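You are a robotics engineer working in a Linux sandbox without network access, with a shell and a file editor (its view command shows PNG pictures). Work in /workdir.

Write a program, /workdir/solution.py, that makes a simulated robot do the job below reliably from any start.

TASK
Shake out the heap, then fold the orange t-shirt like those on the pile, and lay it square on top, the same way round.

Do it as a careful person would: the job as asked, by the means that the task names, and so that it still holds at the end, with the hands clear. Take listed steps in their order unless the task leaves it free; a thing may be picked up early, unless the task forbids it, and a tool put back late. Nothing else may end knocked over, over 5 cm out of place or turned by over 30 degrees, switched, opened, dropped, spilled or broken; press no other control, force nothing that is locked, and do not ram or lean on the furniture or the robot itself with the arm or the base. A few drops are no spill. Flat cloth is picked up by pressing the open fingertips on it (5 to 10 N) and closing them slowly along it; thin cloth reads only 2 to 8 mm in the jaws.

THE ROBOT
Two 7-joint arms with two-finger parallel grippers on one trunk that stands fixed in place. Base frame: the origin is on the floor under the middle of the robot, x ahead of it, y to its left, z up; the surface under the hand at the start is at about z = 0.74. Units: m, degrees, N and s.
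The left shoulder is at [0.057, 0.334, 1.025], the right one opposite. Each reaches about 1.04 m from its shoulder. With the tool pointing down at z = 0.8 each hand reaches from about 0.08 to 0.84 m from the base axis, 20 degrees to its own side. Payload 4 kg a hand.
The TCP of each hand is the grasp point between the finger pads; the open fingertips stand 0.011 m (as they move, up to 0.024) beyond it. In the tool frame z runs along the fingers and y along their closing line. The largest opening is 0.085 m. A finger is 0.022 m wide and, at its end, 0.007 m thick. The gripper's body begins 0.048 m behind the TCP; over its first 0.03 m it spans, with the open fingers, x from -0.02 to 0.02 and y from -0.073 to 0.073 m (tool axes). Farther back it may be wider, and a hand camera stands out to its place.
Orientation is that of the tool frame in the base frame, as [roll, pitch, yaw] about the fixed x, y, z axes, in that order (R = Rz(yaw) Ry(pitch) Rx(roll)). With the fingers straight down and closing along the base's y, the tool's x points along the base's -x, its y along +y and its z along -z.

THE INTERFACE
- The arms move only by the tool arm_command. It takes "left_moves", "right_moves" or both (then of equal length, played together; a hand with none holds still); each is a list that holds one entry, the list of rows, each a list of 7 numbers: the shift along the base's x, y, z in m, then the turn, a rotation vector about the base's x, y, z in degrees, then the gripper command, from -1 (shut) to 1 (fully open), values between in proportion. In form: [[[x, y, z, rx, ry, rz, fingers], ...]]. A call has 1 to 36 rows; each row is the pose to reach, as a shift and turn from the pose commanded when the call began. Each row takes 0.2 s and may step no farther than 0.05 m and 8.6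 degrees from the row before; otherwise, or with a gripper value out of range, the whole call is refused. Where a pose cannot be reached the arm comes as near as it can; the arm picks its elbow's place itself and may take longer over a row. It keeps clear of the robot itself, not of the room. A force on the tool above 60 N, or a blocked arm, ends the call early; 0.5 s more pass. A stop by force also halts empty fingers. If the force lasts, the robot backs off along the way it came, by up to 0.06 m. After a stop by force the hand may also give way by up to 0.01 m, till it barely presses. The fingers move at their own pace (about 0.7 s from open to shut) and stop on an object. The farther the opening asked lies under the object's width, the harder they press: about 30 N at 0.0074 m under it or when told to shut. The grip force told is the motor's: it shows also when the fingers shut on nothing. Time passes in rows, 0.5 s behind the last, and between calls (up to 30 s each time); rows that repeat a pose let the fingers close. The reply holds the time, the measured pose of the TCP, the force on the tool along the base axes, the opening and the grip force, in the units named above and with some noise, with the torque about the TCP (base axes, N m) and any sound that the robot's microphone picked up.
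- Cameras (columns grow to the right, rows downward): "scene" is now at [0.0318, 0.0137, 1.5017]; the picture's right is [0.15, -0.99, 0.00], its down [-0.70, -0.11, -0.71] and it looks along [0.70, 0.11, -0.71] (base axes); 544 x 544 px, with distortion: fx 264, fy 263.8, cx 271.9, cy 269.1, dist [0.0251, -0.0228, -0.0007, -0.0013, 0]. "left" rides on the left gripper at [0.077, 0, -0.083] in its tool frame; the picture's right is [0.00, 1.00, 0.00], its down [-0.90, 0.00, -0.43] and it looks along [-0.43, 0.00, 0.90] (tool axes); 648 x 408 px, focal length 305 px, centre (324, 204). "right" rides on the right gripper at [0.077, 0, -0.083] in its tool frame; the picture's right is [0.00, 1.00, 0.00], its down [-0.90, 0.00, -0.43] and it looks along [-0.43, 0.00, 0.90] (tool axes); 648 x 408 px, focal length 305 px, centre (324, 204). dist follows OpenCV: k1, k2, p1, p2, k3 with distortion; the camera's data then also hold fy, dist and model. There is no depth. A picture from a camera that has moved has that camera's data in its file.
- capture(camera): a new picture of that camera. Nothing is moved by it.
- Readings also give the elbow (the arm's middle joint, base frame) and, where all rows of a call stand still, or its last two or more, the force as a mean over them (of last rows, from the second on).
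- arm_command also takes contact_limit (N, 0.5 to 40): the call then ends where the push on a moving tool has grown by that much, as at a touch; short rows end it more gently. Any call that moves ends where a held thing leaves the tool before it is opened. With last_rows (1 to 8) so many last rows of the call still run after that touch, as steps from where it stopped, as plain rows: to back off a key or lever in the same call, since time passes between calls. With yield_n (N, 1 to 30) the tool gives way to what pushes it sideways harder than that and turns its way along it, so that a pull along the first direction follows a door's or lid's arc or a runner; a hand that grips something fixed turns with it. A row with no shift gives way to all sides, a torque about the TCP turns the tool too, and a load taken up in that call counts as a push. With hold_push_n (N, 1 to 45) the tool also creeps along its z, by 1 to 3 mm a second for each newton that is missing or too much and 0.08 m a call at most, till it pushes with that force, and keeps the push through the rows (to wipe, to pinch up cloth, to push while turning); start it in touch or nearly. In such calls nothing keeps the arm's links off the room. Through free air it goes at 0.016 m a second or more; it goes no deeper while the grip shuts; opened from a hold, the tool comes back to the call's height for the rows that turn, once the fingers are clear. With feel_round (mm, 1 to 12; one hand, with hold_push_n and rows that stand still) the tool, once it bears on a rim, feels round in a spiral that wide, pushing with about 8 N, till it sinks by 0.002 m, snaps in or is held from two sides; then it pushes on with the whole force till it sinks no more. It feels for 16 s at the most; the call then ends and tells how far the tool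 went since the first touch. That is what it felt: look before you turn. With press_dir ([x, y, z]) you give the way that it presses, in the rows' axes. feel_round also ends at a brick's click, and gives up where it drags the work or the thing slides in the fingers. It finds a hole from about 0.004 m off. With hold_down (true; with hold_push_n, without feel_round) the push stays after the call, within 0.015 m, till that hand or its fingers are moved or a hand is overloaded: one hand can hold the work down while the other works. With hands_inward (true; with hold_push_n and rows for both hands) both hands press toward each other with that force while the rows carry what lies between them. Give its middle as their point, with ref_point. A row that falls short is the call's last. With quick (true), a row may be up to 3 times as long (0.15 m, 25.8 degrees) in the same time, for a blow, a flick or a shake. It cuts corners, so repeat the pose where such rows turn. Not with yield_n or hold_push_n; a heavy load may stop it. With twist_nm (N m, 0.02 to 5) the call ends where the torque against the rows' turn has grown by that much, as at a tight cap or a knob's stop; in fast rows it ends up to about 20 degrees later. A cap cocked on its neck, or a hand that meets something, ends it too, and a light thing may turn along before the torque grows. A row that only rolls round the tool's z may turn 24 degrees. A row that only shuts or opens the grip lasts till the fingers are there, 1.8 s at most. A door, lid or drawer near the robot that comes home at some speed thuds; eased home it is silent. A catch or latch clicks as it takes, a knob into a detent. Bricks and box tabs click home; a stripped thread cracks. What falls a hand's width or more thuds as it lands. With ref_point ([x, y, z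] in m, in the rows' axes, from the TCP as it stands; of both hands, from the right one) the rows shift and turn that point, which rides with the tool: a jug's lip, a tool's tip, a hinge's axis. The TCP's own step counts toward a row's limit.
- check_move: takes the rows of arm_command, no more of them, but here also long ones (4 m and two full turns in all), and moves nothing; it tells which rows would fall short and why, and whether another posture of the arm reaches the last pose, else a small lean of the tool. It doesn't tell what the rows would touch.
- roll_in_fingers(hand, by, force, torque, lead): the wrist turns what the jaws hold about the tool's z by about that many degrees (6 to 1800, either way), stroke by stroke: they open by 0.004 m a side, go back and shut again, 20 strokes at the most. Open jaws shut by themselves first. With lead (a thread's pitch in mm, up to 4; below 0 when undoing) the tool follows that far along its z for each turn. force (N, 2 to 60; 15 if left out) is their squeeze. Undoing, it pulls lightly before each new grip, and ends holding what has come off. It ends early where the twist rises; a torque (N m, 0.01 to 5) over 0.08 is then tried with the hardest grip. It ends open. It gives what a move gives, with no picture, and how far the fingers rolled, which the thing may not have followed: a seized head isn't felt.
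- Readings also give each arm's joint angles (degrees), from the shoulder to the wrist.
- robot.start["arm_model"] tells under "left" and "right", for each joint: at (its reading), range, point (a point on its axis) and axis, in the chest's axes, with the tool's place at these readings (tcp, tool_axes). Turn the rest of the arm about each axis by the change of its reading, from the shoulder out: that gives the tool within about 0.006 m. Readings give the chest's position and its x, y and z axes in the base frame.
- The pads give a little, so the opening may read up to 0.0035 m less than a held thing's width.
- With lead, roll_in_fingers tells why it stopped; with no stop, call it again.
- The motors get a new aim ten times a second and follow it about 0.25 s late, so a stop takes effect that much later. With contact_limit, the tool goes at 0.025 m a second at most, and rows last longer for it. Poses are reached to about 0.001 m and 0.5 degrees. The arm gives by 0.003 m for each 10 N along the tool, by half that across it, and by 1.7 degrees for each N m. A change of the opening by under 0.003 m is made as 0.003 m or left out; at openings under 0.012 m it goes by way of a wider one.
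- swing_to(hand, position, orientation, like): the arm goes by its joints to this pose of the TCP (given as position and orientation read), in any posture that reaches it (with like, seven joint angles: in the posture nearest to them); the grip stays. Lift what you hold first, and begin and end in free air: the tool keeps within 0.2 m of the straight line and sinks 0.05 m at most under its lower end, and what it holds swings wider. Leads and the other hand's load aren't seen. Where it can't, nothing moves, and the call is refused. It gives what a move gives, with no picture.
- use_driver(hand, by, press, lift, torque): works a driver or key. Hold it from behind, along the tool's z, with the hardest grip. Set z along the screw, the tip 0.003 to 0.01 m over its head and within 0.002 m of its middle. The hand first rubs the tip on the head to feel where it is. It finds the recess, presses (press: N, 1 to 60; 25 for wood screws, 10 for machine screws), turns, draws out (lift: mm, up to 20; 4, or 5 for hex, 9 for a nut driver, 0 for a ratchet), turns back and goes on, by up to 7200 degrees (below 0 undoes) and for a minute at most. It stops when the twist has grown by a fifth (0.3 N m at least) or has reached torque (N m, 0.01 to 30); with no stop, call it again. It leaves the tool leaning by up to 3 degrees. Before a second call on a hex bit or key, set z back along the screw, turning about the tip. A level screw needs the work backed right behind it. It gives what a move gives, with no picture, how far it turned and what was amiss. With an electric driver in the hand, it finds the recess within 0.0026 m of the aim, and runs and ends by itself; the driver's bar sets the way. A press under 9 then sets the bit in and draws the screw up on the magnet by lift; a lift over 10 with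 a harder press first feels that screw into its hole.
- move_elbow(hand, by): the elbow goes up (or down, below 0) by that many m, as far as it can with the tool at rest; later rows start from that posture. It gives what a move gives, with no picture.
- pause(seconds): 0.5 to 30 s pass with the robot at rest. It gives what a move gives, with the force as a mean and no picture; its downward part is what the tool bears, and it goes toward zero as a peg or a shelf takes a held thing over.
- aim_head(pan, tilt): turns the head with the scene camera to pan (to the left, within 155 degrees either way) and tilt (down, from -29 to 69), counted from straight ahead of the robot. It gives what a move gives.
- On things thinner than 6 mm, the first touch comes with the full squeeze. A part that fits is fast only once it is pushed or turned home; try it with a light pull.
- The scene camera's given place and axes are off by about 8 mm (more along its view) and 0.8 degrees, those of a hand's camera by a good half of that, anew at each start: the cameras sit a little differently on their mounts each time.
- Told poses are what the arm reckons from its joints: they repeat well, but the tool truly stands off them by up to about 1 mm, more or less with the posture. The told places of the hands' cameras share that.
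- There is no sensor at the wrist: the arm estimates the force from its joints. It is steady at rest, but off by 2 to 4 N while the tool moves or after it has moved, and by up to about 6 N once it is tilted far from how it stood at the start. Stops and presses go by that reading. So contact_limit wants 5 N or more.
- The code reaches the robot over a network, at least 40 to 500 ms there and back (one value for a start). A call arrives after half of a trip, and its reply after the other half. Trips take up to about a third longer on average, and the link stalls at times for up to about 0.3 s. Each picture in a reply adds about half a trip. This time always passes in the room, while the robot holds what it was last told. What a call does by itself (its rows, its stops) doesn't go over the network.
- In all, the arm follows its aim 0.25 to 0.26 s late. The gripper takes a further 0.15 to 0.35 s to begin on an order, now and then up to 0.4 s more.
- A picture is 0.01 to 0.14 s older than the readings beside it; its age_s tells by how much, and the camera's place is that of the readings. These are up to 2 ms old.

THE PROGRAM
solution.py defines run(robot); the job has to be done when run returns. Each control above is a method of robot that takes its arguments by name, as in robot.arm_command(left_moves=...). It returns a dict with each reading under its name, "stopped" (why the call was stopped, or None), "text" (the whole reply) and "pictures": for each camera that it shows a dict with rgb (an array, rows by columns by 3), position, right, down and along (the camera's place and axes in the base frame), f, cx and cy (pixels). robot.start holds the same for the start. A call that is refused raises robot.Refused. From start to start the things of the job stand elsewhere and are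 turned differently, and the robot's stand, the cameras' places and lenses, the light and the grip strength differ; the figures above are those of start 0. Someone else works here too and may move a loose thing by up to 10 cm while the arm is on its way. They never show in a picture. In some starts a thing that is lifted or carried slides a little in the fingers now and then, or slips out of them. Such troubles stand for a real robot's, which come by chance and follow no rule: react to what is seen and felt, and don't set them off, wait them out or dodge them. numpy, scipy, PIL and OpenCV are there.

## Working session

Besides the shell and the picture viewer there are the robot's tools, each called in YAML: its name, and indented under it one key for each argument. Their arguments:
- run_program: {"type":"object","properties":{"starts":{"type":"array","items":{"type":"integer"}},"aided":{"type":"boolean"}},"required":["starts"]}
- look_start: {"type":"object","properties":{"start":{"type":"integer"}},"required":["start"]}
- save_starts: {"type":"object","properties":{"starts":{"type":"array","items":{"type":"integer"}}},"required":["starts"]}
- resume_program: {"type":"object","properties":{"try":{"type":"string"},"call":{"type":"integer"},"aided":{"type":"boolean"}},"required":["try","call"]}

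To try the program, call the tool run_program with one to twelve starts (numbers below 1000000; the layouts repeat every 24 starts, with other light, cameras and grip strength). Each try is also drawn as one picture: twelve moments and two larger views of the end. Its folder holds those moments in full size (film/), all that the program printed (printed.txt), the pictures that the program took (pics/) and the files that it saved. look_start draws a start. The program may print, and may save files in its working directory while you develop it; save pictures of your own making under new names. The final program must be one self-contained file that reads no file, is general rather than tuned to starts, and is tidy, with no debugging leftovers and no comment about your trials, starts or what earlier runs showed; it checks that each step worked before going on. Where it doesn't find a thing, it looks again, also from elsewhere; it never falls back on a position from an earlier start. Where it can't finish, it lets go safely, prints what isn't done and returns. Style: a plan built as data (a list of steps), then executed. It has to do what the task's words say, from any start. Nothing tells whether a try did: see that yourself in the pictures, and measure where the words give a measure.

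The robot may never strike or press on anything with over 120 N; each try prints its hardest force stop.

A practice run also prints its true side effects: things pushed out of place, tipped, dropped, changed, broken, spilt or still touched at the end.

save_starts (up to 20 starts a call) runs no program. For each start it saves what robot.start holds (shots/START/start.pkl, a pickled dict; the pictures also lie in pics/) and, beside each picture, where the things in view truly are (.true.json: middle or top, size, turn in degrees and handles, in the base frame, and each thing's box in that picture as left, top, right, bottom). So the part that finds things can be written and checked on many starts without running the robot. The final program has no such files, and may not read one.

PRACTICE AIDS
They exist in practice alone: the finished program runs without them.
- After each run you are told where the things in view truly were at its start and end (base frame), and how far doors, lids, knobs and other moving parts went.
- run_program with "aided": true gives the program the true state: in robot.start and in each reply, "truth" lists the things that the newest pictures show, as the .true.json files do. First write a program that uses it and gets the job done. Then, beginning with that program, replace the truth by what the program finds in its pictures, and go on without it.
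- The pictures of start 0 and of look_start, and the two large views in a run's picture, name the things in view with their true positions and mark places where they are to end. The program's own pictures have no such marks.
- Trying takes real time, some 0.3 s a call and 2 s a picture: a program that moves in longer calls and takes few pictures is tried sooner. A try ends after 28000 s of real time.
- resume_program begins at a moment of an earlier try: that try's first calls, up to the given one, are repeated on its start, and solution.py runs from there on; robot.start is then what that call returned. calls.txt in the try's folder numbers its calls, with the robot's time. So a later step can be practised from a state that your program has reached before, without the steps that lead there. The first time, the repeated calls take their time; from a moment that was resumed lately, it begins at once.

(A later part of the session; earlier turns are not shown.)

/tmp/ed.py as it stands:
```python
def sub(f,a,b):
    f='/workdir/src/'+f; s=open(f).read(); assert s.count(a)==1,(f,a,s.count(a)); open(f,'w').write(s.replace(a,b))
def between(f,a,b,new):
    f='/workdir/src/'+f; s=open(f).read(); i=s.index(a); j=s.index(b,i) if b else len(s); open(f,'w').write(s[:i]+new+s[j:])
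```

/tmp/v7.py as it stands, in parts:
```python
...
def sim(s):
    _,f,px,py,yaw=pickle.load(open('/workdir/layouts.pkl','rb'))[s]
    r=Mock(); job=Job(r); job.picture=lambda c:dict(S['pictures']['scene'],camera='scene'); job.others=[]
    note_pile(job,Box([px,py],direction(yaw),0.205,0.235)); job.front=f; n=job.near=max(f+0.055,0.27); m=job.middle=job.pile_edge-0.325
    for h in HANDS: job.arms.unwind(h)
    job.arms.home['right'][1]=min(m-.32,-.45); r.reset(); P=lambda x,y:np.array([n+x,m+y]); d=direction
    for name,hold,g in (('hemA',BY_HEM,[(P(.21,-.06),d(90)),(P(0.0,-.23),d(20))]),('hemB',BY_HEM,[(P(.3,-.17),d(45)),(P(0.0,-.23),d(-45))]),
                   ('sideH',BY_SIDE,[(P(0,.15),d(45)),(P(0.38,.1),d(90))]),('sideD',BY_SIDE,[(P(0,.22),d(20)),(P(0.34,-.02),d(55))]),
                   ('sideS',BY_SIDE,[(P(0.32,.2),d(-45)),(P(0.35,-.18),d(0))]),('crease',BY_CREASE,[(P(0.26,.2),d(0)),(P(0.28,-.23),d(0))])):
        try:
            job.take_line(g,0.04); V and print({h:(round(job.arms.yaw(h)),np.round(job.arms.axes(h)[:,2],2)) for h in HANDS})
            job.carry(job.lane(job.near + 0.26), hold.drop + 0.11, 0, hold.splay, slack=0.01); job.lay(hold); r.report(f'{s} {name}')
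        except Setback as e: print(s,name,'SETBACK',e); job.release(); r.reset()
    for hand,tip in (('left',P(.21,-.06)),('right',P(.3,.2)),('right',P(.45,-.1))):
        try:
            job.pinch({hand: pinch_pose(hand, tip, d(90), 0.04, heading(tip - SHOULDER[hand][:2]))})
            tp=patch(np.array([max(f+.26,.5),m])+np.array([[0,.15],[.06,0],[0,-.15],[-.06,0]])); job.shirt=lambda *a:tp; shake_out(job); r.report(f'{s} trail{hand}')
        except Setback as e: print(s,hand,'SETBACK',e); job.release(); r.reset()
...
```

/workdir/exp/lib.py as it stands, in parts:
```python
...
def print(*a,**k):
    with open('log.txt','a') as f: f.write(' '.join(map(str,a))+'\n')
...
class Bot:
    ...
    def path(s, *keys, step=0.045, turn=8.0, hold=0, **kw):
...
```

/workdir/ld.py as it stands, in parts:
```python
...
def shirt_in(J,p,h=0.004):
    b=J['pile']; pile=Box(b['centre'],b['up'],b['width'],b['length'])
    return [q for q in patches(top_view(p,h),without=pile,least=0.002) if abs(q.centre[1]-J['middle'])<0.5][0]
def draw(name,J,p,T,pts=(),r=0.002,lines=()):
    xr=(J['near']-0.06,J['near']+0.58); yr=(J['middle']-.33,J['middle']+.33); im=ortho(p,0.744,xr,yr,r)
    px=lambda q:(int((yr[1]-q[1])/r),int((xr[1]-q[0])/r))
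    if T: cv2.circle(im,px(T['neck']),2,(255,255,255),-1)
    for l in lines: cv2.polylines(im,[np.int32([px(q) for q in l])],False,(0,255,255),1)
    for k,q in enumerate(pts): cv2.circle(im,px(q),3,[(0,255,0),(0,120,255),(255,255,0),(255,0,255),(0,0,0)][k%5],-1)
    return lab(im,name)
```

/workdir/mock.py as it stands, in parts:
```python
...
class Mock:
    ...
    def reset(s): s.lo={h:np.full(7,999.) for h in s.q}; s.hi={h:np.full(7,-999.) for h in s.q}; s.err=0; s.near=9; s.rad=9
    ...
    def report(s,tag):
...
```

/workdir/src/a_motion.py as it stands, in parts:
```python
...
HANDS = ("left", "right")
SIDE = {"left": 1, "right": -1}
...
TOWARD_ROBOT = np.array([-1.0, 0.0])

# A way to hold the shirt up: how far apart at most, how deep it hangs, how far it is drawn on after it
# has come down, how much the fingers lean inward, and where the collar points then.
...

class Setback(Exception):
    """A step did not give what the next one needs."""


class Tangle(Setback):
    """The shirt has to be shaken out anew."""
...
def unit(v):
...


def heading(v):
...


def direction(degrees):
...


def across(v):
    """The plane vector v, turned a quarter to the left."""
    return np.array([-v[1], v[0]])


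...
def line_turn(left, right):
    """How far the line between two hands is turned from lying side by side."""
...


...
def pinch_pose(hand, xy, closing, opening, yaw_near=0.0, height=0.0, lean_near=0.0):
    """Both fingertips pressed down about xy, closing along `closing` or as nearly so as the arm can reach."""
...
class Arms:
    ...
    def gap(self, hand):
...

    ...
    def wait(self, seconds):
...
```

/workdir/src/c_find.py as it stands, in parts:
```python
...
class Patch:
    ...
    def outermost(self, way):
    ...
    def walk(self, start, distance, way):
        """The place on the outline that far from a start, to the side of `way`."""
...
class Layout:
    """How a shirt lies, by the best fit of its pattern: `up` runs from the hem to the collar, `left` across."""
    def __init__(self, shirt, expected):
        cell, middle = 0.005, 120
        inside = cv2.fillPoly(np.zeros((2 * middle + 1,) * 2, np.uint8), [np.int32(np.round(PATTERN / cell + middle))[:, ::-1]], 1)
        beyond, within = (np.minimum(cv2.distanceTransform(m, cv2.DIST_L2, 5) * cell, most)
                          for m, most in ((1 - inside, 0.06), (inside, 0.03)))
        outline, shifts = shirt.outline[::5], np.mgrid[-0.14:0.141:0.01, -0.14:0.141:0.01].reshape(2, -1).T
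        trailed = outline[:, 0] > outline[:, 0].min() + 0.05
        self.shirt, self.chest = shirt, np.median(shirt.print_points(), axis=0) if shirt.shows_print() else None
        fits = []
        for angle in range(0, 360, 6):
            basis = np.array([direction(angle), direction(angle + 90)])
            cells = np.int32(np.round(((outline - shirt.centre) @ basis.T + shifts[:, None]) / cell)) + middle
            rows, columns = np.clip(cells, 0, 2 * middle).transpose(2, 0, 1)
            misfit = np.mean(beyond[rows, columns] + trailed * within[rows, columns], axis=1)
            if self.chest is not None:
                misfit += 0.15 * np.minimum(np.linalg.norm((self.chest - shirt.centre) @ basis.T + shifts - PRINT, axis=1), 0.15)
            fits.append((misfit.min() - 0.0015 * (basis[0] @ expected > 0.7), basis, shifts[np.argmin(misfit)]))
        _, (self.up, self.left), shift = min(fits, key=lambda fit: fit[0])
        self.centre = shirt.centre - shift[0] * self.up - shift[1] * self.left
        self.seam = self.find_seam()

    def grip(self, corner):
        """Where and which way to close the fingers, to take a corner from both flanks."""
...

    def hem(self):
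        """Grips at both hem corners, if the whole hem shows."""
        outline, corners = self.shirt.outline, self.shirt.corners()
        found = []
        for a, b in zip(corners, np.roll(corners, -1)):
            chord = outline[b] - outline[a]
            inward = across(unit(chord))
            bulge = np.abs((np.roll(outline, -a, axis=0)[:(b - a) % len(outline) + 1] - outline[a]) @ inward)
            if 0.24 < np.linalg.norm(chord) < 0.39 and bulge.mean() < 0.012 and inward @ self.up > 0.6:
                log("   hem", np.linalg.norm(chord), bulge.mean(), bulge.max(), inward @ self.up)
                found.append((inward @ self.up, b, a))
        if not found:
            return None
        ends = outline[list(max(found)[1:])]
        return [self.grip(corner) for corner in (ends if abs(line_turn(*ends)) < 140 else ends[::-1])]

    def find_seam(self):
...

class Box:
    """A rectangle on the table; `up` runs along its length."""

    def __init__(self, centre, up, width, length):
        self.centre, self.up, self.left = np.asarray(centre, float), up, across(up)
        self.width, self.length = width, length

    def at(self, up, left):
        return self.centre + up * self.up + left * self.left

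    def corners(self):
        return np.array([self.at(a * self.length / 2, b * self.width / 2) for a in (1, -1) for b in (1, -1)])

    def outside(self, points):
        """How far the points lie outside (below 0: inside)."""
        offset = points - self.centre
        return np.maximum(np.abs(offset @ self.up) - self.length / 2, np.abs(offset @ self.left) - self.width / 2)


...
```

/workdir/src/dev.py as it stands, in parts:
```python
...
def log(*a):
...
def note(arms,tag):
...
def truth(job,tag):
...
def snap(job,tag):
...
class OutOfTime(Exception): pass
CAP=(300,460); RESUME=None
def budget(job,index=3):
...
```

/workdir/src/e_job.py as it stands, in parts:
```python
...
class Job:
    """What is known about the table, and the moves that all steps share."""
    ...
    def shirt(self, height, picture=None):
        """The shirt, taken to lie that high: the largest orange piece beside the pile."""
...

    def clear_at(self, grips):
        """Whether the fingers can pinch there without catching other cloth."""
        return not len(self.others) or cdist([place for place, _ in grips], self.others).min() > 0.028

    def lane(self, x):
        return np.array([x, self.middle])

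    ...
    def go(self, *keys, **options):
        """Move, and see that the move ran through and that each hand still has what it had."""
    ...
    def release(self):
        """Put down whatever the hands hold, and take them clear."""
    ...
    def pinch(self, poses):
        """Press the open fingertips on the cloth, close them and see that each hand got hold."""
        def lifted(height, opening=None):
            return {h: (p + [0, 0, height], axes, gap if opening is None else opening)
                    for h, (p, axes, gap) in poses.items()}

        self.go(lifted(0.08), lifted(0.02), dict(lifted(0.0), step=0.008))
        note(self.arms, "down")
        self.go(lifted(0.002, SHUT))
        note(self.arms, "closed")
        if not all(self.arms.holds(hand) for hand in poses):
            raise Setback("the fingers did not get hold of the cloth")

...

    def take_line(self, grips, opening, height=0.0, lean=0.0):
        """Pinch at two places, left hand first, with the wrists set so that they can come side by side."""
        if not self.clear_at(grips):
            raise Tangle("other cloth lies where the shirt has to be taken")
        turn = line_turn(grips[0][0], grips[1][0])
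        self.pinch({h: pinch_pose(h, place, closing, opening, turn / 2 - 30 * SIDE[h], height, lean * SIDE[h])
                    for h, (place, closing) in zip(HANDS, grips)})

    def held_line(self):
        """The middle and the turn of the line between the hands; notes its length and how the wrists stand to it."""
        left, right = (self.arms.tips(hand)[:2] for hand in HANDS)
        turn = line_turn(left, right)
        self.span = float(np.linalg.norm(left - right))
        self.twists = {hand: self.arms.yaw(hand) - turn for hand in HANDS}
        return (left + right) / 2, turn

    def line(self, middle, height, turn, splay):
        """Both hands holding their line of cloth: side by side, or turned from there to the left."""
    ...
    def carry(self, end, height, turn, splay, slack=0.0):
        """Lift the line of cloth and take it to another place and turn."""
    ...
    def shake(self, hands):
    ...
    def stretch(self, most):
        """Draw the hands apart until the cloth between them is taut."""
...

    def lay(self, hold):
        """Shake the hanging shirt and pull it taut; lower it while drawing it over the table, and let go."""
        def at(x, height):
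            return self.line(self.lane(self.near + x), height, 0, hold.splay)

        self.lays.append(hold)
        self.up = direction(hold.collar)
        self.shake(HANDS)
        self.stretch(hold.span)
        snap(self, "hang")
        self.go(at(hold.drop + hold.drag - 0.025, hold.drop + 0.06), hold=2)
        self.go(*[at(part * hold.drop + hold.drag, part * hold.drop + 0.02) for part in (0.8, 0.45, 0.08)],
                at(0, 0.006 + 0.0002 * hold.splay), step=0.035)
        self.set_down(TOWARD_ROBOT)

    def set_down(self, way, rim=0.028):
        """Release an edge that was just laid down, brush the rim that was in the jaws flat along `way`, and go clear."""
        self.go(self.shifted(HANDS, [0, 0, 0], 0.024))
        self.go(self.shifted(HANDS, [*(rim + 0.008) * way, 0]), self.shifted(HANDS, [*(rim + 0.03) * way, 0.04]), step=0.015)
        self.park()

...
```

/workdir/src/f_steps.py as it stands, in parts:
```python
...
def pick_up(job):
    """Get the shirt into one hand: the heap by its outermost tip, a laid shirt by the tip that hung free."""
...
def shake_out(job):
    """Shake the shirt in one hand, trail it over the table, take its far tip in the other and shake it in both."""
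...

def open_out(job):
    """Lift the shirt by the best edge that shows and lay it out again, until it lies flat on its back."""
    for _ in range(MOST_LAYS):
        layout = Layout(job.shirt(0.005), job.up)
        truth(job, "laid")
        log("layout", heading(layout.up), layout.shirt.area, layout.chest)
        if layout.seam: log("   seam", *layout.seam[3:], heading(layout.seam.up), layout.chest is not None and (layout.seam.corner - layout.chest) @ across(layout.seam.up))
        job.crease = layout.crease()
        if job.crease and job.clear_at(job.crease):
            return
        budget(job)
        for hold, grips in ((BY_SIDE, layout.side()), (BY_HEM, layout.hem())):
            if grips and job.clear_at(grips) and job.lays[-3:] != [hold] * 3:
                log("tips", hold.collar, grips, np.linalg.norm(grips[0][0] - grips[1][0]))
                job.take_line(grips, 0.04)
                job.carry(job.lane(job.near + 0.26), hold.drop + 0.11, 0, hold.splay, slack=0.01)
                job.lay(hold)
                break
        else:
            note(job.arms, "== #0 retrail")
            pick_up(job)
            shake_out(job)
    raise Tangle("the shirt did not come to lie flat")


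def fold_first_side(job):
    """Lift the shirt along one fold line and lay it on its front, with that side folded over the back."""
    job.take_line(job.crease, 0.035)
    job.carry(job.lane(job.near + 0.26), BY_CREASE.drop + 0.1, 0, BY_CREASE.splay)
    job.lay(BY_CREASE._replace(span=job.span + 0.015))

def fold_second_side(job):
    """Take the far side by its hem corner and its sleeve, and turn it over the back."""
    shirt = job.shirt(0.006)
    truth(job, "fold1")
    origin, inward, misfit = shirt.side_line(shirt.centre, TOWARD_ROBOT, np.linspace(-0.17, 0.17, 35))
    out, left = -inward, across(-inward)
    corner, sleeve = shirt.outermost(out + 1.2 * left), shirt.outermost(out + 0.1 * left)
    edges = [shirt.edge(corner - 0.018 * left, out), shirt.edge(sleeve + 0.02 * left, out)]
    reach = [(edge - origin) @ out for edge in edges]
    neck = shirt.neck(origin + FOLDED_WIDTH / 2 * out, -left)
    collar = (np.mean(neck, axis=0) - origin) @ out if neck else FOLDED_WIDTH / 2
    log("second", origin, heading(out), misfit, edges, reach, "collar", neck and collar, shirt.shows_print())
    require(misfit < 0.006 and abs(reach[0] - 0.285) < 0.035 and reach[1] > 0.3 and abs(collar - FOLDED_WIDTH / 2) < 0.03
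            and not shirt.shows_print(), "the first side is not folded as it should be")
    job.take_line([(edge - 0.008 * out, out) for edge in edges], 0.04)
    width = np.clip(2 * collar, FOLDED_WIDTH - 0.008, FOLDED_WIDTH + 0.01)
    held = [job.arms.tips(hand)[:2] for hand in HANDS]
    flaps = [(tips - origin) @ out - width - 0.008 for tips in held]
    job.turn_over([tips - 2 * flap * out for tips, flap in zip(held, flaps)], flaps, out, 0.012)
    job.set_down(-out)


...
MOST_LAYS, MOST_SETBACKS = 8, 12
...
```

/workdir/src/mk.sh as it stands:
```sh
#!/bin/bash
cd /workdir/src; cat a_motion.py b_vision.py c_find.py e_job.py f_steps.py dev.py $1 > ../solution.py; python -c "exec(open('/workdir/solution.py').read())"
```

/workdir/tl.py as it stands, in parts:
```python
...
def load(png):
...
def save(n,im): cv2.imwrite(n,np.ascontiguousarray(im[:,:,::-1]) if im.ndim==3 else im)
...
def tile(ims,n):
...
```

```bash
cd /workdir/src; python - <<'Q'
exec(open('/tmp/ed.py').read())
between('a_motion.py','# A way to hold','class Setback','''# A way to hold the shirt up: how far apart at most, how much the fingers lean inward, the path that lays
# it down (distance beyond the laying place and height), and where the collar points then.
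Hold = namedtuple("Hold", "span splay path collar")
BY_TIPS = Hold(0.46, 20, ((0.415, 0.44), (0.365, 0.325), (0.09, 0.05), (0, 0.01)), -90)
BY_TOP = Hold(0.46, 20, ((0.51, 0.47), (0.49, 0.41), (0.36, 0.33), (0.08, 0.05), (0, 0.01)), 180)
BY_HEM = Hold(0.33, 15, ((0.51, 0.49), (0.49, 0.42), (0.4, 0.35), (0.115, 0.055), (0.025, 0.009)), 0)
BY_LEFT_SIDE = Hold(0.41, 10, ((0.53, 0.48), (0.49, 0.35), (0.3, 0.27), (0.07, 0.055), (0, 0.008)), -90)
BY_RIGHT_SIDE = Hold(0.41, 10, ((0.52, 0.49), (0.07, 0.055), (0, 0.008)), 90)
BY_CREASE = Hold(0.46, 0, ((0.45, 0.42), (0.39, 0.29), (0.25, 0.22), (0.065, 0.05), (0, 0.006)), -90)


''')
between('c_find.py','    def hem(self):','class Box:','''    def left_first(self, grips):
        """Two grips in the order in which the hands can take them."""
        middle = 20 if grips[0][0][1] + grips[1][0][1] > 2 * self.shirt.centre[1] else -20
        return grips if abs(line_turn(grips[0][0], grips[1][0]) - middle) < 90 else grips[::-1]

    def sleeve(self, side):
        return self.shirt.outermost(self.up + 1.7 * side * self.left)

    def seam(self, side):
        """One side's hem corner, the way its seam runs and the seam's mean bend; nothing if they do not show."""
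        corners, out = self.shirt.outline[self.shirt.corners()], side * self.left
        if not len(corners) or self.shirt.area < 0.07:
            return None
        corner = corners[np.argmax(corners @ (out - self.up))]
        seam = np.array([self.shirt.walk(corner, distance, self.up + out) for distance in np.linspace(0.03, 0.18, 11)])
        up = unit(seam[-1] - seam[0])
        bend = np.abs((seam - corner) @ across(up)).mean()
        return (corner, up, bend) if bend < 0.032 and up @ self.up > 0.8 else None

    def hem(self):
        """Grips at both hem corners, if the whole hem shows."""
        outline, corners = self.shirt.outline, self.shirt.corners()
        found = []
        for a, b in zip(corners, np.roll(corners, -1)):
            chord = outline[b] - outline[a]
            inward = across(unit(chord))
            bulge = np.abs((np.roll(outline, -a, axis=0)[:(b - a) % len(outline) + 1] - outline[a]) @ inward)
            if 0.24 < np.linalg.norm(chord) < 0.39 and bulge.mean() < 0.012 and inward @ self.up > 0.6:
                found.append((inward @ self.up, a, b))
        return self.left_first([self.grip(outline[i]) for i in max(found)[1:]]) if found else None

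    def top(self):
        """Grips at both sleeves or shoulders, if they lie well apart."""
        tips = [self.sleeve(side) for side in (1, -1)]
        return self.left_first([self.grip(tip) for tip in tips]) if np.linalg.norm(tips[0] - tips[1]) > 0.35 else None

    def side(self, side):
        """Grips at the hem corner and the shoulder of one side, if that side lies open."""
        seam = self.seam(side)
        if seam is None:
            return None
        corner, up, _ = seam
        sleeve, out = self.sleeve(side), side * across(up)
        shoulder = self.shirt.walk(sleeve, np.clip((sleeve - corner) @ out + 0.02, 0.02, 0.125), up - out)
        up = unit(shoulder - corner)
        grips = [self.grip(corner), (shoulder - 0.016 * up, across(up))]
        return grips[::side] if 0.3 < np.linalg.norm(shoulder - corner) < 0.48 else None

    def crease(self):
        """Grips at both ends of the left fold line, if the shirt lies on its back with that side flat."""
        seam = self.seam(1)
        neck = self.chest is not None and self.shirt.neck(self.chest, self.up)
        if not (seam and neck):
            return None
        corner, up, bend = seam
        left, collar = across(up), np.mean(neck, axis=0)
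        log("   seam", bend, (collar - corner) @ up, (corner - collar) @ left, (corner - self.chest) @ left, (collar - self.chest) @ up)
        if not (bend < 0.008 and 0.43 < (collar - corner) @ up < 0.51 and (collar - self.chest) @ up > 0.115
                and abs((corner - collar) @ left - 0.18) < 0.03 and abs((corner - self.chest) @ left - 0.175) < 0.03):
            return None
        hem, top = self.shirt.walk(corner, 0.06, -up - left), self.shirt.walk(collar, 0.12, left)
        up = unit(top - hem)
        return [(hem + 0.016 * up, across(up)), (top - 0.016 * up, across(up))]

    def holds(self):
        """The ways to take the shirt up as it lies, each with its grips; the most promising first."""
        turn = heading(self.up)
        side = (BY_LEFT_SIDE, self.side(1) if -125 < turn < 30 else None)
        hem, top = (BY_HEM, self.hem()), (BY_TOP, self.top())
        if abs(turn) > 135:
            ways = [hem, top]
        elif self.shirt.area > 0.125:
            ways = [side, top, hem]
        else:
            ways = [top, side, hem]
        return [(hold, grips) for hold, grips in ways + [(BY_RIGHT_SIDE, self.side(-1) if 45 < turn < 135 else None)] if grips]


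''')
sub('c_find.py','        self.seam = self.find_seam()\n','')
between('e_job.py','    def clear_at(','    def lane(','')
between('e_job.py','    def take_line(','    def held_line','''    def line_poses(self, grips, opening, height=0.0, lean=0.0):
        """The poses to pinch at two places, left hand first, with the wrists set so that they can come side by side."""
        places = [place for place, _ in grips]
        if len(self.others) and cdist(places, self.others).min() < 0.028:
            raise Tangle("other cloth lies where the shirt has to be taken")
        return {h: pinch_pose(h, place, closing, opening, line_turn(*places) / 2 - 30 * SIDE[h], height, lean * SIDE[h])
                for h, (place, closing) in zip(HANDS, grips)}

    def can_take(self, grips):
        try:
            return bool(grips and self.line_poses(grips, 0.04))
        except Tangle:
            return False

    def take_line(self, *how):
        self.pinch(self.line_poses(*how))

    def lift_and_lay(self, hold, grips, opening=0.04, slack=0.01):
        self.take_line(grips, opening)
        self.carry(self.lane(self.near + 0.26), hold.path[0][1] + 0.07, 0, hold.splay, slack)
        self.lay(hold)

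''')
between('e_job.py','    def lay(self, hold):','    def set_down(','''    def lay(self, hold):
        """Shake the hanging shirt and pull it taut; lower it while drawing it over the table, and let go."""
        self.lays.append(hold)
        self.up = direction(hold.collar)
        self.shake(HANDS)
        self.stretch(hold.span)
        snap(self, "hang")
        start, *path = [self.line(self.lane(self.near + x), height, 0, hold.splay) for x, height in hold.path]
        self.go(start, hold=2)
        self.go(*path, step=0.035)
        self.set_down(TOWARD_ROBOT)

''')
sub('e_job.py','''        note(self.arms, "closed")
''','''        if any(self.arms.gap(hand) > 0.012 for hand in poses):
            self.arms.wait(0.8)
        note(self.arms, "closed")
''')
between('f_steps.py','def open_out(job):','def fold_second_side','''def open_out(job):
    """Lift the shirt by the best edge that shows and lay it out again, until it lies flat on its back."""
    for _ in range(MOST_LAYS):
        layout = Layout(job.shirt(0.005), job.up)
        truth(job, "laid")
        log("layout", heading(layout.up), layout.shirt.area, layout.chest)
        job.crease = layout.crease()
        if job.can_take(job.crease):
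            return
        budget(job)
        for hold, grips in layout.holds():
            if job.can_take(grips) and job.lays[-3:] != [hold] * 3:
                log("tips", hold.collar, grips, np.linalg.norm(grips[0][0] - grips[1][0]))
                job.lift_and_lay(hold, grips)
                break
        else:
            note(job.arms, "== #0 retrail")
            pick_up(job)
            shake_out(job)
    raise Tangle("the shirt did not come to lie flat")


def fold_first_side(job):
    """Lift the shirt along one fold line and lay it on its front, with that side folded over the back."""
    length = np.linalg.norm(job.crease[0][0] - job.crease[1][0])
    job.lift_and_lay(BY_CREASE._replace(span=length + 0.015), job.crease, 0.035, 0.0)


''')
sub('dev.py','CAP=(300,460)','CAP=(310,440)')
Q
./mk.sh t2.py; cd ..; cat > /tmp/v6.py <<'Q'
import sys,time; sys.path.insert(0,'/workdir')
import ld
from ld import *
exec(open('/workdir/src/e_job.py').read(),ld.__dict__)
out=[]; ld.log=lambda *a:out.append(' '.join(f'{x:.3f}' if isinstance(x,float) else str(x) for x in a))
D=sum([pickle.load(open(f,'rb')) for f in sys.argv[1].split(',')],[]); ims=[]; r=float(sys.argv[3]) if len(sys.argv)>3 else 0.004
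NM={BY_HEM:'HEM',BY_TOP:'TOP',BY_LEFT_SIDE:'SIDE',BY_RIGHT_SIDE:'RS',BY_CREASE:'CREASE'}
for d in D[eval('slice('+(sys.argv[2] if len(sys.argv)>2 else 'None')+')')]:
    T=d['T']; H=np.array(T['own_corners'][:2])[:,:2]; ta=heading(np.array(T['neck'][:2])-H.mean(0))
    s=shirt_in(d['J'],d['p']); L=Layout(s,direction(90*round(ta/90))); out.clear()
    job=ld.Job.__new__(ld.Job); job.others=d['J'].get('others',[])
    opts=[(BY_CREASE,L.crease())]+L.holds()
    g,n=next(((g,NM[h]) for h,g in opts if job.can_take(g)),(None,''))
    if len(sys.argv)>4: print(d['n'],f'a{s.area:.3f} up{heading(L.up):.0f}/{ta:.0f}',n,[NM[h] for h,g_ in opts if g_],*out)
    tip=s.outermost(-TOWARD_ROBOT)
    if not g: n='T'+('L' if (tip-L.centre)@L.up<0 else 'R')
    ims.append(draw(d['n'][1:]+n,d['J'],d['p'],None,[g[0][0]] if g else [tip],r,[[p for p,_ in g]]+[[p-0.02*c,p+0.02*c] for p,c in g] if g else []))
save('/workdir/view/a.png',tile(ims,int(2000/(0.66/r))))
Q
python /tmp/v6.py /tmp/D17.pkl,/tmp/D.pkl 0,120 0.004
```

```text
(no output)
```

View /workdir/view/a.png

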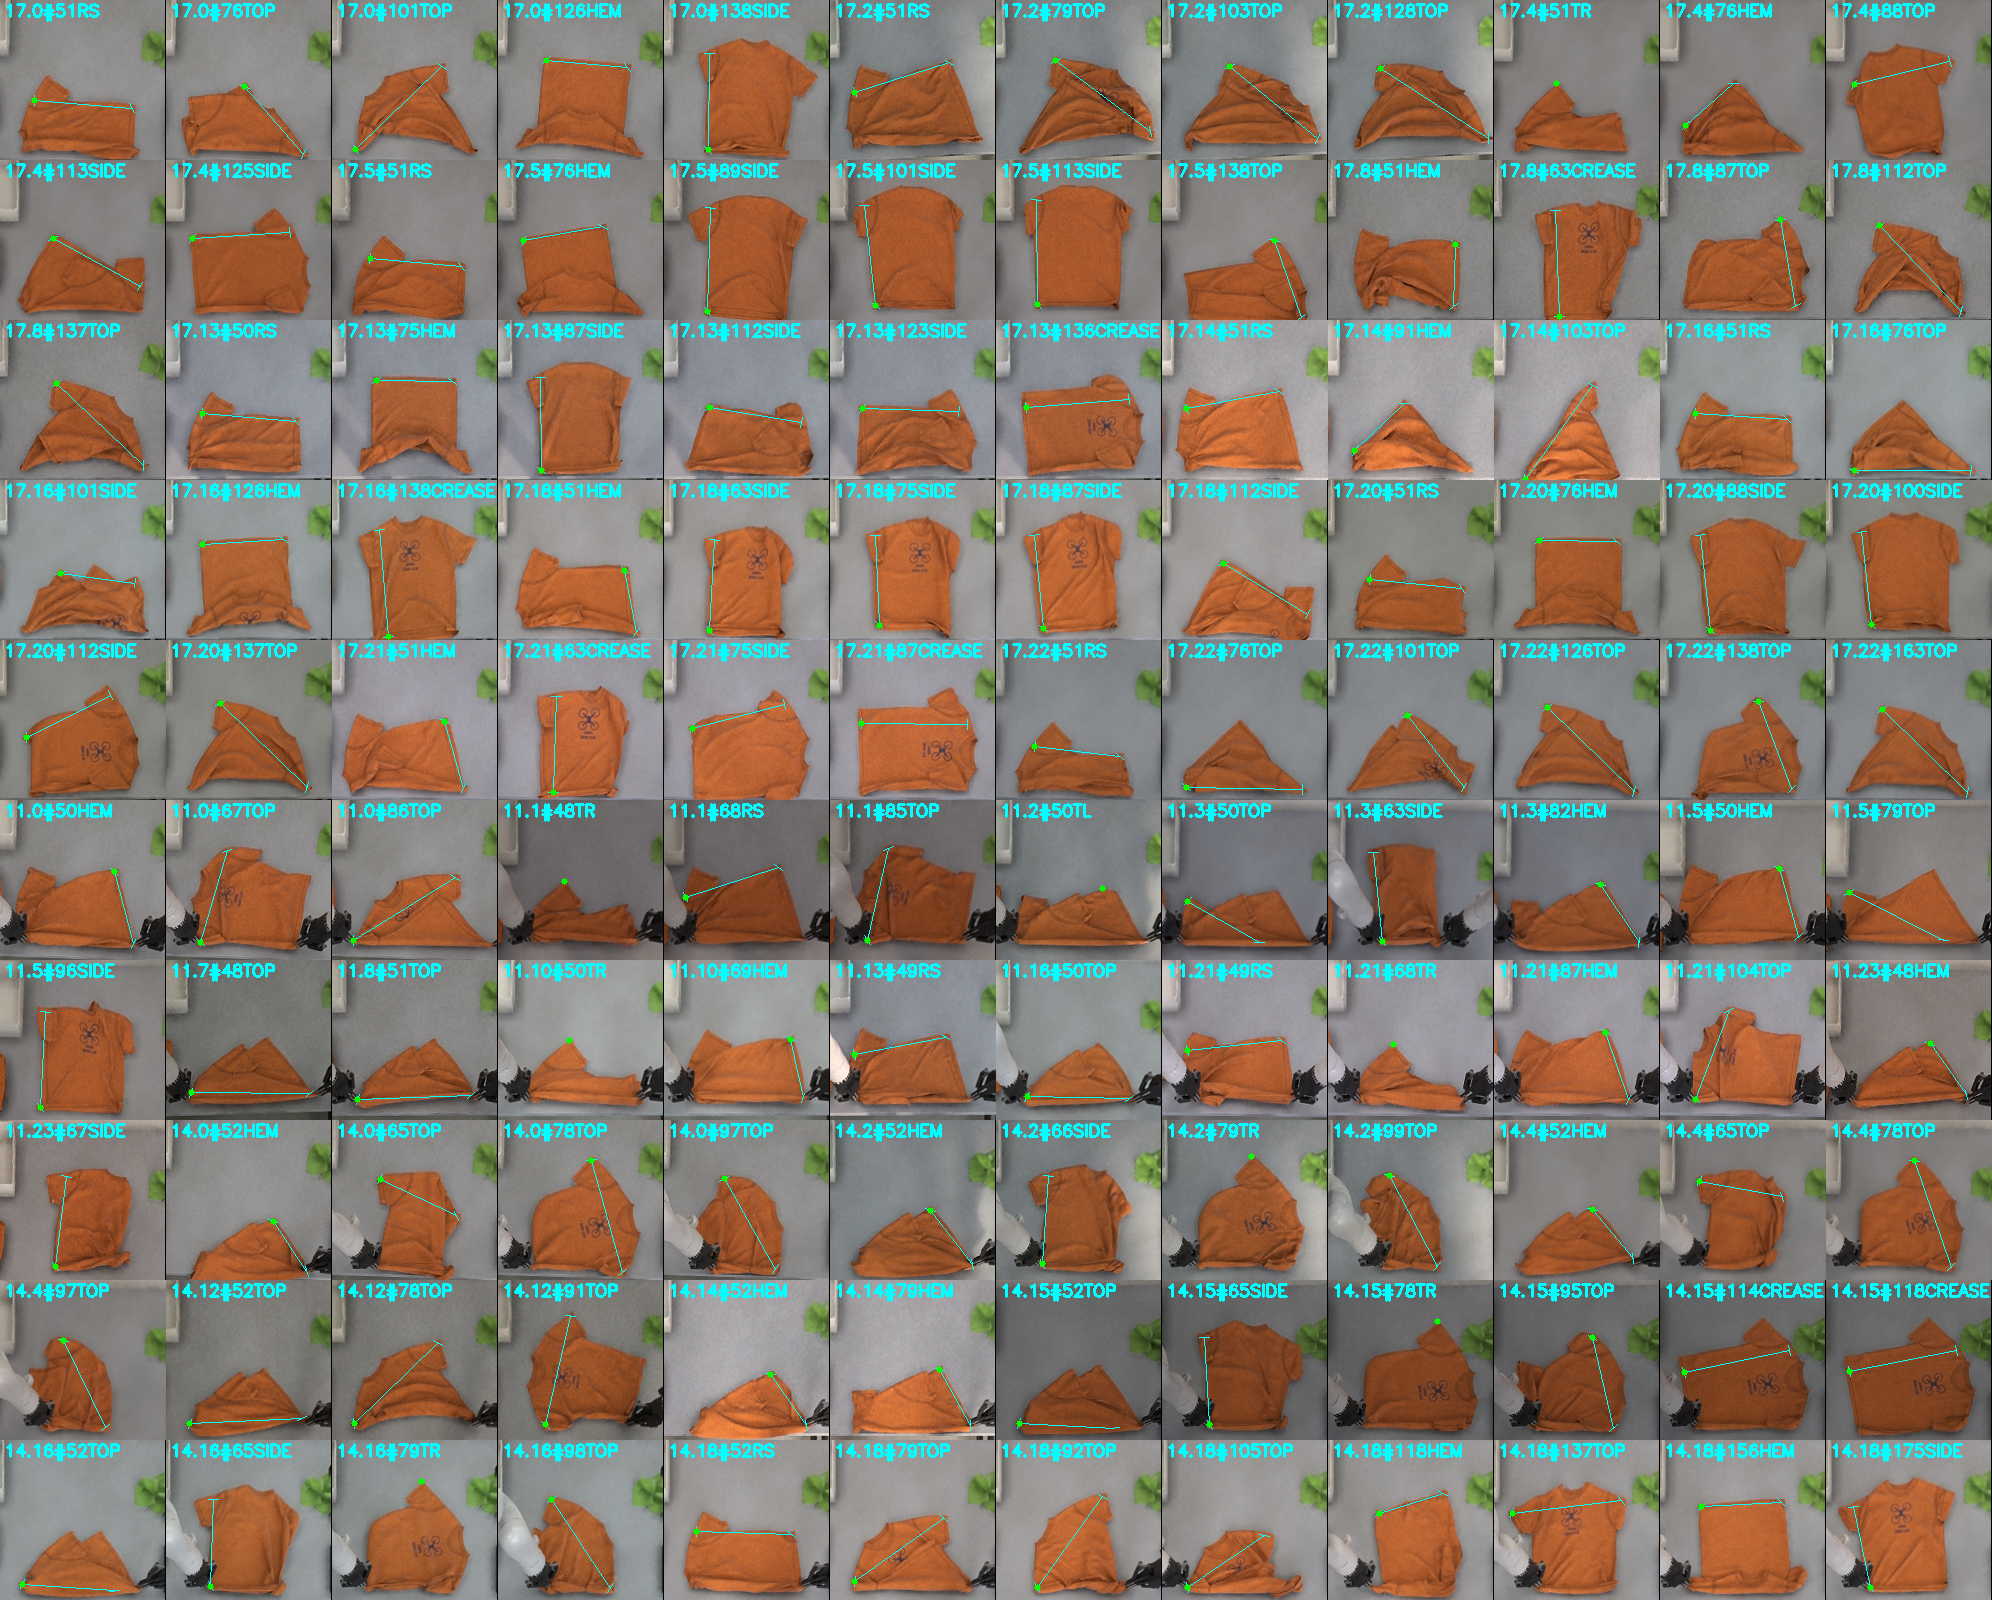

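```bash
cd /workdir/src; python - <<'Q'
exec(open('/tmp/ed.py').read())
between('c_find.py','    def top(self):','    def side(self, side)','''    def top(self, apart):
        """Grips at both sleeves or shoulders, if they lie that far apart."""
        tips = [self.sleeve(side) for side in (1, -1)]
        return self.left_first([self.grip(tip) for tip in tips]) if np.linalg.norm(tips[0] - tips[1]) > apart else None

''')
between('c_find.py','    def holds(self):','class Box','''    def holds(self):
        """The ways to take the shirt up by something that hung free, each with its grips; the best first."""
        turn, held = heading(self.up), self.shirt.outline[:, 0].min() + 0.12
        left_side = self.side(1) if -125 < turn < 30 else None
        ways = [(BY_LEFT_SIDE, self.shirt.area > 0.125 and left_side),
                (BY_TOP, self.top(0.42)),
                (BY_LEFT_SIDE, left_side),
                (BY_HEM, self.hem()),
                (BY_RIGHT_SIDE, 45 < turn < 135 and self.side(-1)),
                (BY_TOP, self.top(0.34))]
        return [(hold, grips) for hold, grips in ways if grips and max(place[0] for place, _ in grips) > held]


''')
sub('c_find.py','self.shirt.area < 0.07:','self.shirt.area < 0.06:')
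Q
./mk.sh t2.py; cd ..; python /tmp/v6.py /tmp/D17.pkl,/tmp/D.pkl,/tmp/D16.pkl None 0.005 v | awk '{printf "%s:%s ", substr($1,2),$4}'; echo; python - <<'Q'
import re
s=open('/tmp/v7.py').read()
i=s.index("    for name,hold,g in"); j=s.index("    for hand,tip in")
s=s[:i]+'''    for name,hold,g in (('RS',BY_RIGHT_SIDE,[(P(.2,.19),d(0)),(P(.17,-.2),d(45))]),('topL',BY_TOP,[(P(0,.2),d(45)),(P(.45,.12),d(110))]),
            ('hemF',BY_HEM,[(P(.39,.17),d(-45)),(P(.39,-.17),d(45))]),('creaseH',BY_CREASE,[(P(0.02,.11),d(90)),(P(0.45,.11),d(90))]),
            ('topDl',BY_TOP,[(P(.35,.1),d(-60)),(P(0,-.23),d(-20))]),('topDr',BY_TOP,[(P(0,.23),d(20)),(P(.35,-.1),d(60))]),
            ('topH',BY_TOP,[(P(.42,.22),d(-30)),(P(.42,-.18),d(30))]),('topR',BY_TOP,[(P(.45,-.11),d(80)),(P(0,-.2),d(-45))]),
            ('sideH',BY_LEFT_SIDE,[(P(0.02,.15),d(45)),(P(0.42,.18),d(90))])):
        try: job.lift_and_lay(hold,g); r.report(f'{s} {name}')
        except Setback as e: print(s,name,'SETBACK',e); job.release(); r.reset()
for s in eval(sys.argv[1]): sim(s)
'''
open('/tmp/v9.py','w').write(s)
Q
python /tmp/v9.py '[8,21,16,5,13]'
```

```text
17.0#51:RS 17.0#76:TOP 17.0#101:TOP 17.0#126:HEM 17.0#138:SIDE 17.2#51:RS 17.2#79:TOP 17.2#103:TOP 17.2#128:TOP 17.4#51:[] 17.4#76:HEM 17.4#88:TOP 17.4#113:SIDE 17.4#125:SIDE 17.5#51:RS 17.5#76:HEM 17.5#89:SIDE 17.5#101:SIDE 17.5#113:SIDE 17.5#138:SIDE 17.8#51:HEM 17.8#63:CREASE 17.8#87:TOP 17.8#112:TOP 17.8#137:TOP 17.13#50:RS 17.13#75:HEM 17.13#87:SIDE 17.13#112:SIDE 17.13#123:SIDE 17.13#136:CREASE 17.14#51:RS 17.14#91:HEM 17.14#103:TOP 17.16#51:RS 17.16#76:[] 17.16#101:SIDE 17.16#126:HEM 17.16#138:CREASE 17.18#51:HEM 17.18#63:SIDE 17.18#75:SIDE 17.18#87:SIDE 17.18#112:SIDE 17.20#51:RS 17.20#76:HEM 17.20#88:SIDE 17.20#100:SIDE 17.20#112:SIDE 17.20#137:TOP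 17.21#51:HEM 17.21#63:CREASE 17.21#75:SIDE 17.21#87:CREASE 17.22#51:RS 17.22#76:[] 17.22#101:SIDE 17.22#126:TOP 17.22#138:TOP 17.22#163:TOP 11.0#50:HEM 11.0#67:HEM 11.0#86:TOP 11.1#48:[] 11.1#68:RS 11.1#85:RS 11.2#50:TOP 11.3#50:HEM 11.3#63:SIDE 11.3#82:HEM 11.5#50:HEM 11.5#79:TOP 11.5#96:SIDE 11.7#48:HEM 11.8#51:HEM 11.10#50:RS 11.10#69:HEM 11.13#49:RS 11.16#50:RS 11.21#49:RS 11.21#68:[] 11.21#87:HEM 11.21#104:HEM 11.23#48:HEM 11.23#67:SIDE 14.0#52:HEM 14.0#65:SIDE 14.0#78:TOP 14.0#97:TOP 14.2#52:HEM 14.2#66:SIDE 14.2#79:['TOP', 14.2#99:TOP 14.4#52:HEM 14.4#65:SIDE 14.4#78:TOP 14.4#97:TOP 14.12#52:HEM 14.12#78:TOP 14.12#91:TOP 14.14#52:HEM 14.14#79:HEM 14.15#52:HEM 14.15#65:SIDE 14.15#78:['TOP', 14.15#95:SIDE 14.15#114:CREASE 14.15#118:CREASE 14.16#52:HEM 14.16#65:SIDE 14.16#79:['TOP', 14.16#98:TOP 14.18#52:RS 14.18#79:TOP 14.18#92:TOP 14.18#105:RS 14.18#118:HEM 14.18#137:TOP 14.18#156:HEM 14.18#175:SIDE 14.18#194:HEM 14.18#213:SIDE 14.20#53:RS 14.20#67:TOP 14.20#80:TOP 14.20#100:TOP 14.20#119:[] 14.20#139:[] 14.20#159:[] 14.20#179:SIDE 14.20#199:[] 14.21#52:[] 14.21#78:HEM 14.21#95:TOP 14.21#114:HEM 14.22#52:RS 14.22#65:TOP 14.22#79:HEM 14.22#98:SIDE 14.22#117:[] 14.22#136:SIDE 14.22#155:[] 14.22#174:SIDE 14.22#193:[] 14.23#51:HEM 14.23#65:SIDE 14.23#79:['TOP', 14.23#96:SIDE 14.23#113:SIDE 14.23#132:SIDE 14.23#149:SIDE 14.23#154:SIDE 16.0#50:SIDE 16.0#61:[] 16.0#72:SIDE 16.0#99:TOP 16.0#110:TOP 16.2#50:SIDE 16.2#77:SIDE 16.2#104:TOP 16.4#50:SIDE 16.4#77:TOP 16.4#105:TOP 16.5#50:SIDE 16.5#78:SIDE 16.5#106:SIDE 16.7#49:SIDE 16.7#76:SIDE 16.7#103:SIDE 16.8#50:SIDE 16.8#77:HEM 16.8#89:HEM 16.8#101:HEM 16.8#113:[] 16.8#125:TOP 16.13#49:[] 16.13#76:SIDE 16.13#103:TOP 16.13#114:TOP 16.13#126:SIDE 16.15#50:[] 16.15#77:SIDE 16.16#50:SIDE 16.16#77:SIDE 16.16#104:[] 16.16#116:HEM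 16.21#50:SIDE 16.21#77:TOP 16.21#104:SIDE 16.22#50:SIDE 16.22#61:SIDE 16.22#72:SIDE 16.22#84:SIDE 16.22#95:SIDE 16.23#49:SIDE 16.23#61:SIDE 16.23#74:SIDE 16.23#87:TOP 
8 RS       err  0 near0.238 rad0.28 L -58:-6 32:67 -88:-53 34:135 31:73 28:105 -17:62 | R -61:-15 21:49 -71:-32 34:140 14:40 13:99 -85:-16
8 topL     err  0 near0.221 rad0.27 L -64:7 16:71 -108:-47 34:139 31:90 31:103 -74:108 | R -79:17 34:79 -87:-50 33:139 21:65 19:102 -93:-14
8 hemF     err  0 near0.204 rad0.32 L -56:14 29:75 -86:-35 34:131 23:52 12:92 -121:-25 | R -62:-6 34:78 -94:-54 33:138 33:66 24:101 -113:-29
8 creaseH  err  0 near0.120 rad0.28 L -56:9 42:72 -104:-56 34:132 42:80 52:111 -97:55 | R -61:19 35:83 -105:-59 33:140 41:87 40:107 -175:-34
8 topDl    err  0 near0.319 rad0.32 L -55:15 38:80 -107:-46 34:140 35:84 10:109 -175:-36 | R -66:-22 48:106 -133:-95 34:140 55:92 79:117 -35:108
8 topDr    err  0 near0.332 rad0.28 L -55:-9 49:103 -131:-90 35:140 61:94 76:117 -47:97 | R -79:-5 39:79 -105:-70 34:140 39:70 40:107 -133:-36
8 topH     err  0 near0.181 rad0.27 L -66:10 31:80 -96:-56 34:139 28:89 30:99 -10:114 | R -72:-4 42:83 -112:-72 33:138 49:81 60:113 -127:-40
8 topR SETBACK the cloth lies out of reach
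8 sideH    err  0 near0.067 rad0.25 L -60:8 27:65 -99:-47 35:135 28:83 43:105 -47:113 | R -62:30 21:77 -85:-32 33:140 14:65 13:100 -134:-16
21 RS      err  0 near0.238 rad0.32 L -53:0 31:71 -85:-55 34:126 28:65 34:102 -10:62 | R -58:-17 24:54 -68:-35 34:133 17:39 20:98 -79:-14
21 topL    err  0 near0.200 rad0.31 L -62:6 22:67 -98:-44 34:132 29:80 32:105 -62:113 | R -73:13 36:80 -85:-47 33:130 23:67 28:92 -86:-11
21 hemF    err  0 near0.108 rad0.33 L -56:26 33:78 -80:-24 34:122 26:64 21:89 -109:-20 | R -60:-2 36:78 -91:-53 34:129 37:64 34:96 -101:-28
21 creaseH err  0 near0.086 rad0.32 L -56:10 41:67 -94:-53 34:122 41:77 55:110 -86:55 | R -59:17 39:84 -108:-59 34:133 51:92 53:110 -166:-33
21 topDl   err  0 near0.251 rad0.33 L -55:24 38:78 -101:-45 33:132 33:73 16:103 -148:-30 | R -76:-26 34:75 -103:-58 33:132 30:70 34:104 -11:116
21 topDr   err  0 near0.325 rad0.31 L -57:-10 50:94 -122:-85 35:132 56:90 61:113 -36:101 | R -70:3 31:74 -77:-39 33:130 10:42 24:92 -85:-18
21 topH    err  0 near0.123 rad0.31 L -61:8 44:86 -114:-78 35:132 44:101 59:105 -28:139 | R -74:7 38:78 -89:-36 32:130 29:68 32:95 -92:-24
21 topR SETBACK the cloth lies out of reach
21 sideH   err  0 near0.078 rad0.29 L -57:1 43:79 -108:-64 35:126 44:89 53:111 -50:112 | R -62:20 36:83 -106:-58 33:133 45:90 44:108 -151:-31
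16 RS      err  0 near0.203 rad0.22 L -53:24 28:72 -81:-52 34:115 28:64 38:100 -28:46 | R -97:-31 22:49 -66:-35 33:132 16:41 29:102 -62:4
16 topL    err  0 near0.157 rad0.20 L -58:38 26:60 -91:-44 35:125 30:89 28:104 -74:95 | R -101:2 31:78 -74:-52 34:121 16:53 45:100 -53:1
16 hemF    err  0 near0.206 rad0.27 L -56:38 33:77 -83:-30 34:111 30:65 26:90 -121:-20 | R -96:-26 29:73 -82:-51 34:130 23:50 37:103 -58:-2
16 creaseH err  0 near0.070 rad0.22 L -56:37 38:66 -92:-51 35:111 39:71 63:107 -95:41 | R -100:1 28:79 -85:-48 34:136 34:67 32:105 -119:-5
16 topDl   err  0 near0.248 rad0.22 L -55:40 34:79 -102:-28 34:127 37:79 5:105 -175:-29 | R -101:-40 45:95 -121:-77 34:130 47:82 76:112 -3:124
16 topDr   err  0 near0.243 rad0.21 L -54:16 48:87 -118:-80 34:126 57:98 66:111 -62:84 | R -103:-23 34:75 -82:-55 32:121 22:56 48:103 -73:-4
16 topH    err  0 near0.239 rad0.21 L -51:10 49:95 -121:-93 33:125 61:99 65:115 -52:51 | R -105:-23 35:78 -91:-57 34:121 30:56 56:102 -68:-7
16 topR SETBACK the cloth lies out of reach
16 sideH   err  0 near0.083 rad0.20 L -55:36 30:62 -88:-49 34:116 29:74 50:103 -54:100 | R -103:6 32:81 -95:-66 34:132 35:68 47:105 -119:-10
5 RS       err  0 near0.238 rad0.21 L -60:3 30:62 -95:-52 35:140 31:81 25:104 -33:58 | R -61:-14 13:42 -75:-31 33:139 4:42 23:94 -93:-14
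5 topL     err  0 near0.258 rad0.21 L -59:15 10:84 -128:-48 34:139 35:82 34:109 -76:100 | R -70:19 23:77 -82:-45 34:139 5:56 23:99 -85:-17
5 hemF     err  0 near0.225 rad0.25 L -54:2 32:75 -108:-51 35:140 35:89 22:109 -174:-38 | R -60:-13 24:67 -91:-47 34:140 16:51 21:100 -105:-26
5 creaseH  err  0 near0.184 rad0.20 L -53:10 43:80 -120:-73 36:140 49:86 64:117 -121:53 | R -58:19 23:80 -103:-53 34:139 28:69 38:105 -162:-31
5 topDl    err  1 near0.303 rad0.26 L -49:14 14:69 -61:-30 34:140 -4:38 9:100 -119:-7 | R -70:-22 50:104 -142:-84 34:141 43:89 86:117 -44:102
5 topDr    err  0 near0.331 rad0.22 L -63:12 22:66 -117:-39 34:139 25:79 25:103 -40:94 | R -76:-12 30:74 -100:-61 34:139 23:63 34:102 -121:-33
5 topH     err  0 near0.252 rad0.21 L -63:-3 39:81 -109:-74 34:139 39:80 50:107 -19:97 | R -72:-16 36:77 -111:-68 35:139 35:67 53:111 -123:-38
5 topR     err  0 near0.162 rad0.26 L -57:34 29:79 -98:-42 34:139 19:76 13:102 -146:-24 | R -93:-14 26:90 -133:-48 34:140 30:72 38:111 -43:110
5 sideH    err  0 near0.145 rad0.18 L -55:5 42:89 -129:-74 34:140 51:93 63:117 -78:108 | R -62:27 15:77 -90:-41 34:139 7:63 24:100 -142:-25
13 RS      err  0 near0.238 rad0.28 L -51:19 29:75 -80:-54 34:110 27:66 38:94 -15:51 | R -79:-28 25:54 -64:-36 33:126 18:40 31:100 -62:2
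13 topL    err  0 near0.177 rad0.26 L -55:29 29:64 -89:-43 35:121 28:77 30:97 -65:104 | R -88:2 35:78 -75:-51 33:117 20:55 45:93 -57:-1
13 hemF    err  0 near0.206 rad0.32 L -55:33 33:77 -75:-28 33:106 28:64 29:86 -97:-16 | R -80:-17 33:77 -81:-50 33:123 30:54 41:95 -65:-7
13 creaseH err  0 near0.078 rad0.28 L -54:32 36:64 -81:-48 35:107 35:69 61:104 -85:45 | R -83:4 36:80 -91:-55 32:129 43:71 42:102 -127:-11
13 topDl   err  0 near0.244 rad0.29 L -56:37 36:79 -93:-36 34:122 33:74 14:98 -141:-22 | R -88:-36 48:96 -121:-83 34:122 50:85 66:112 -10:125
13 topDr   err  0 near0.289 rad0.27 L -56:10 48:82 -110:-75 34:121 52:92 51:102 -48:92 | R -92:-17 38:77 -90:-60 33:116 32:59 53:100 -83:-11
13 topH    err  0 near0.267 rad0.28 L -55:5 48:92 -106:-82 32:120 54:90 48:103 -52:40 | R -92:-14 41:80 -97:-58 33:117 43:76 57:105 -79:-14
13 topR SETBACK the cloth lies out of reach
13 sideH   err  0 near0.084 rad0.26 L -56:21 46:83 -107:-75 35:112 54:97 45:114 -56:101 | R -86:8 38:84 -108:-73 34:126 52:84 56:113 -134:-19
```

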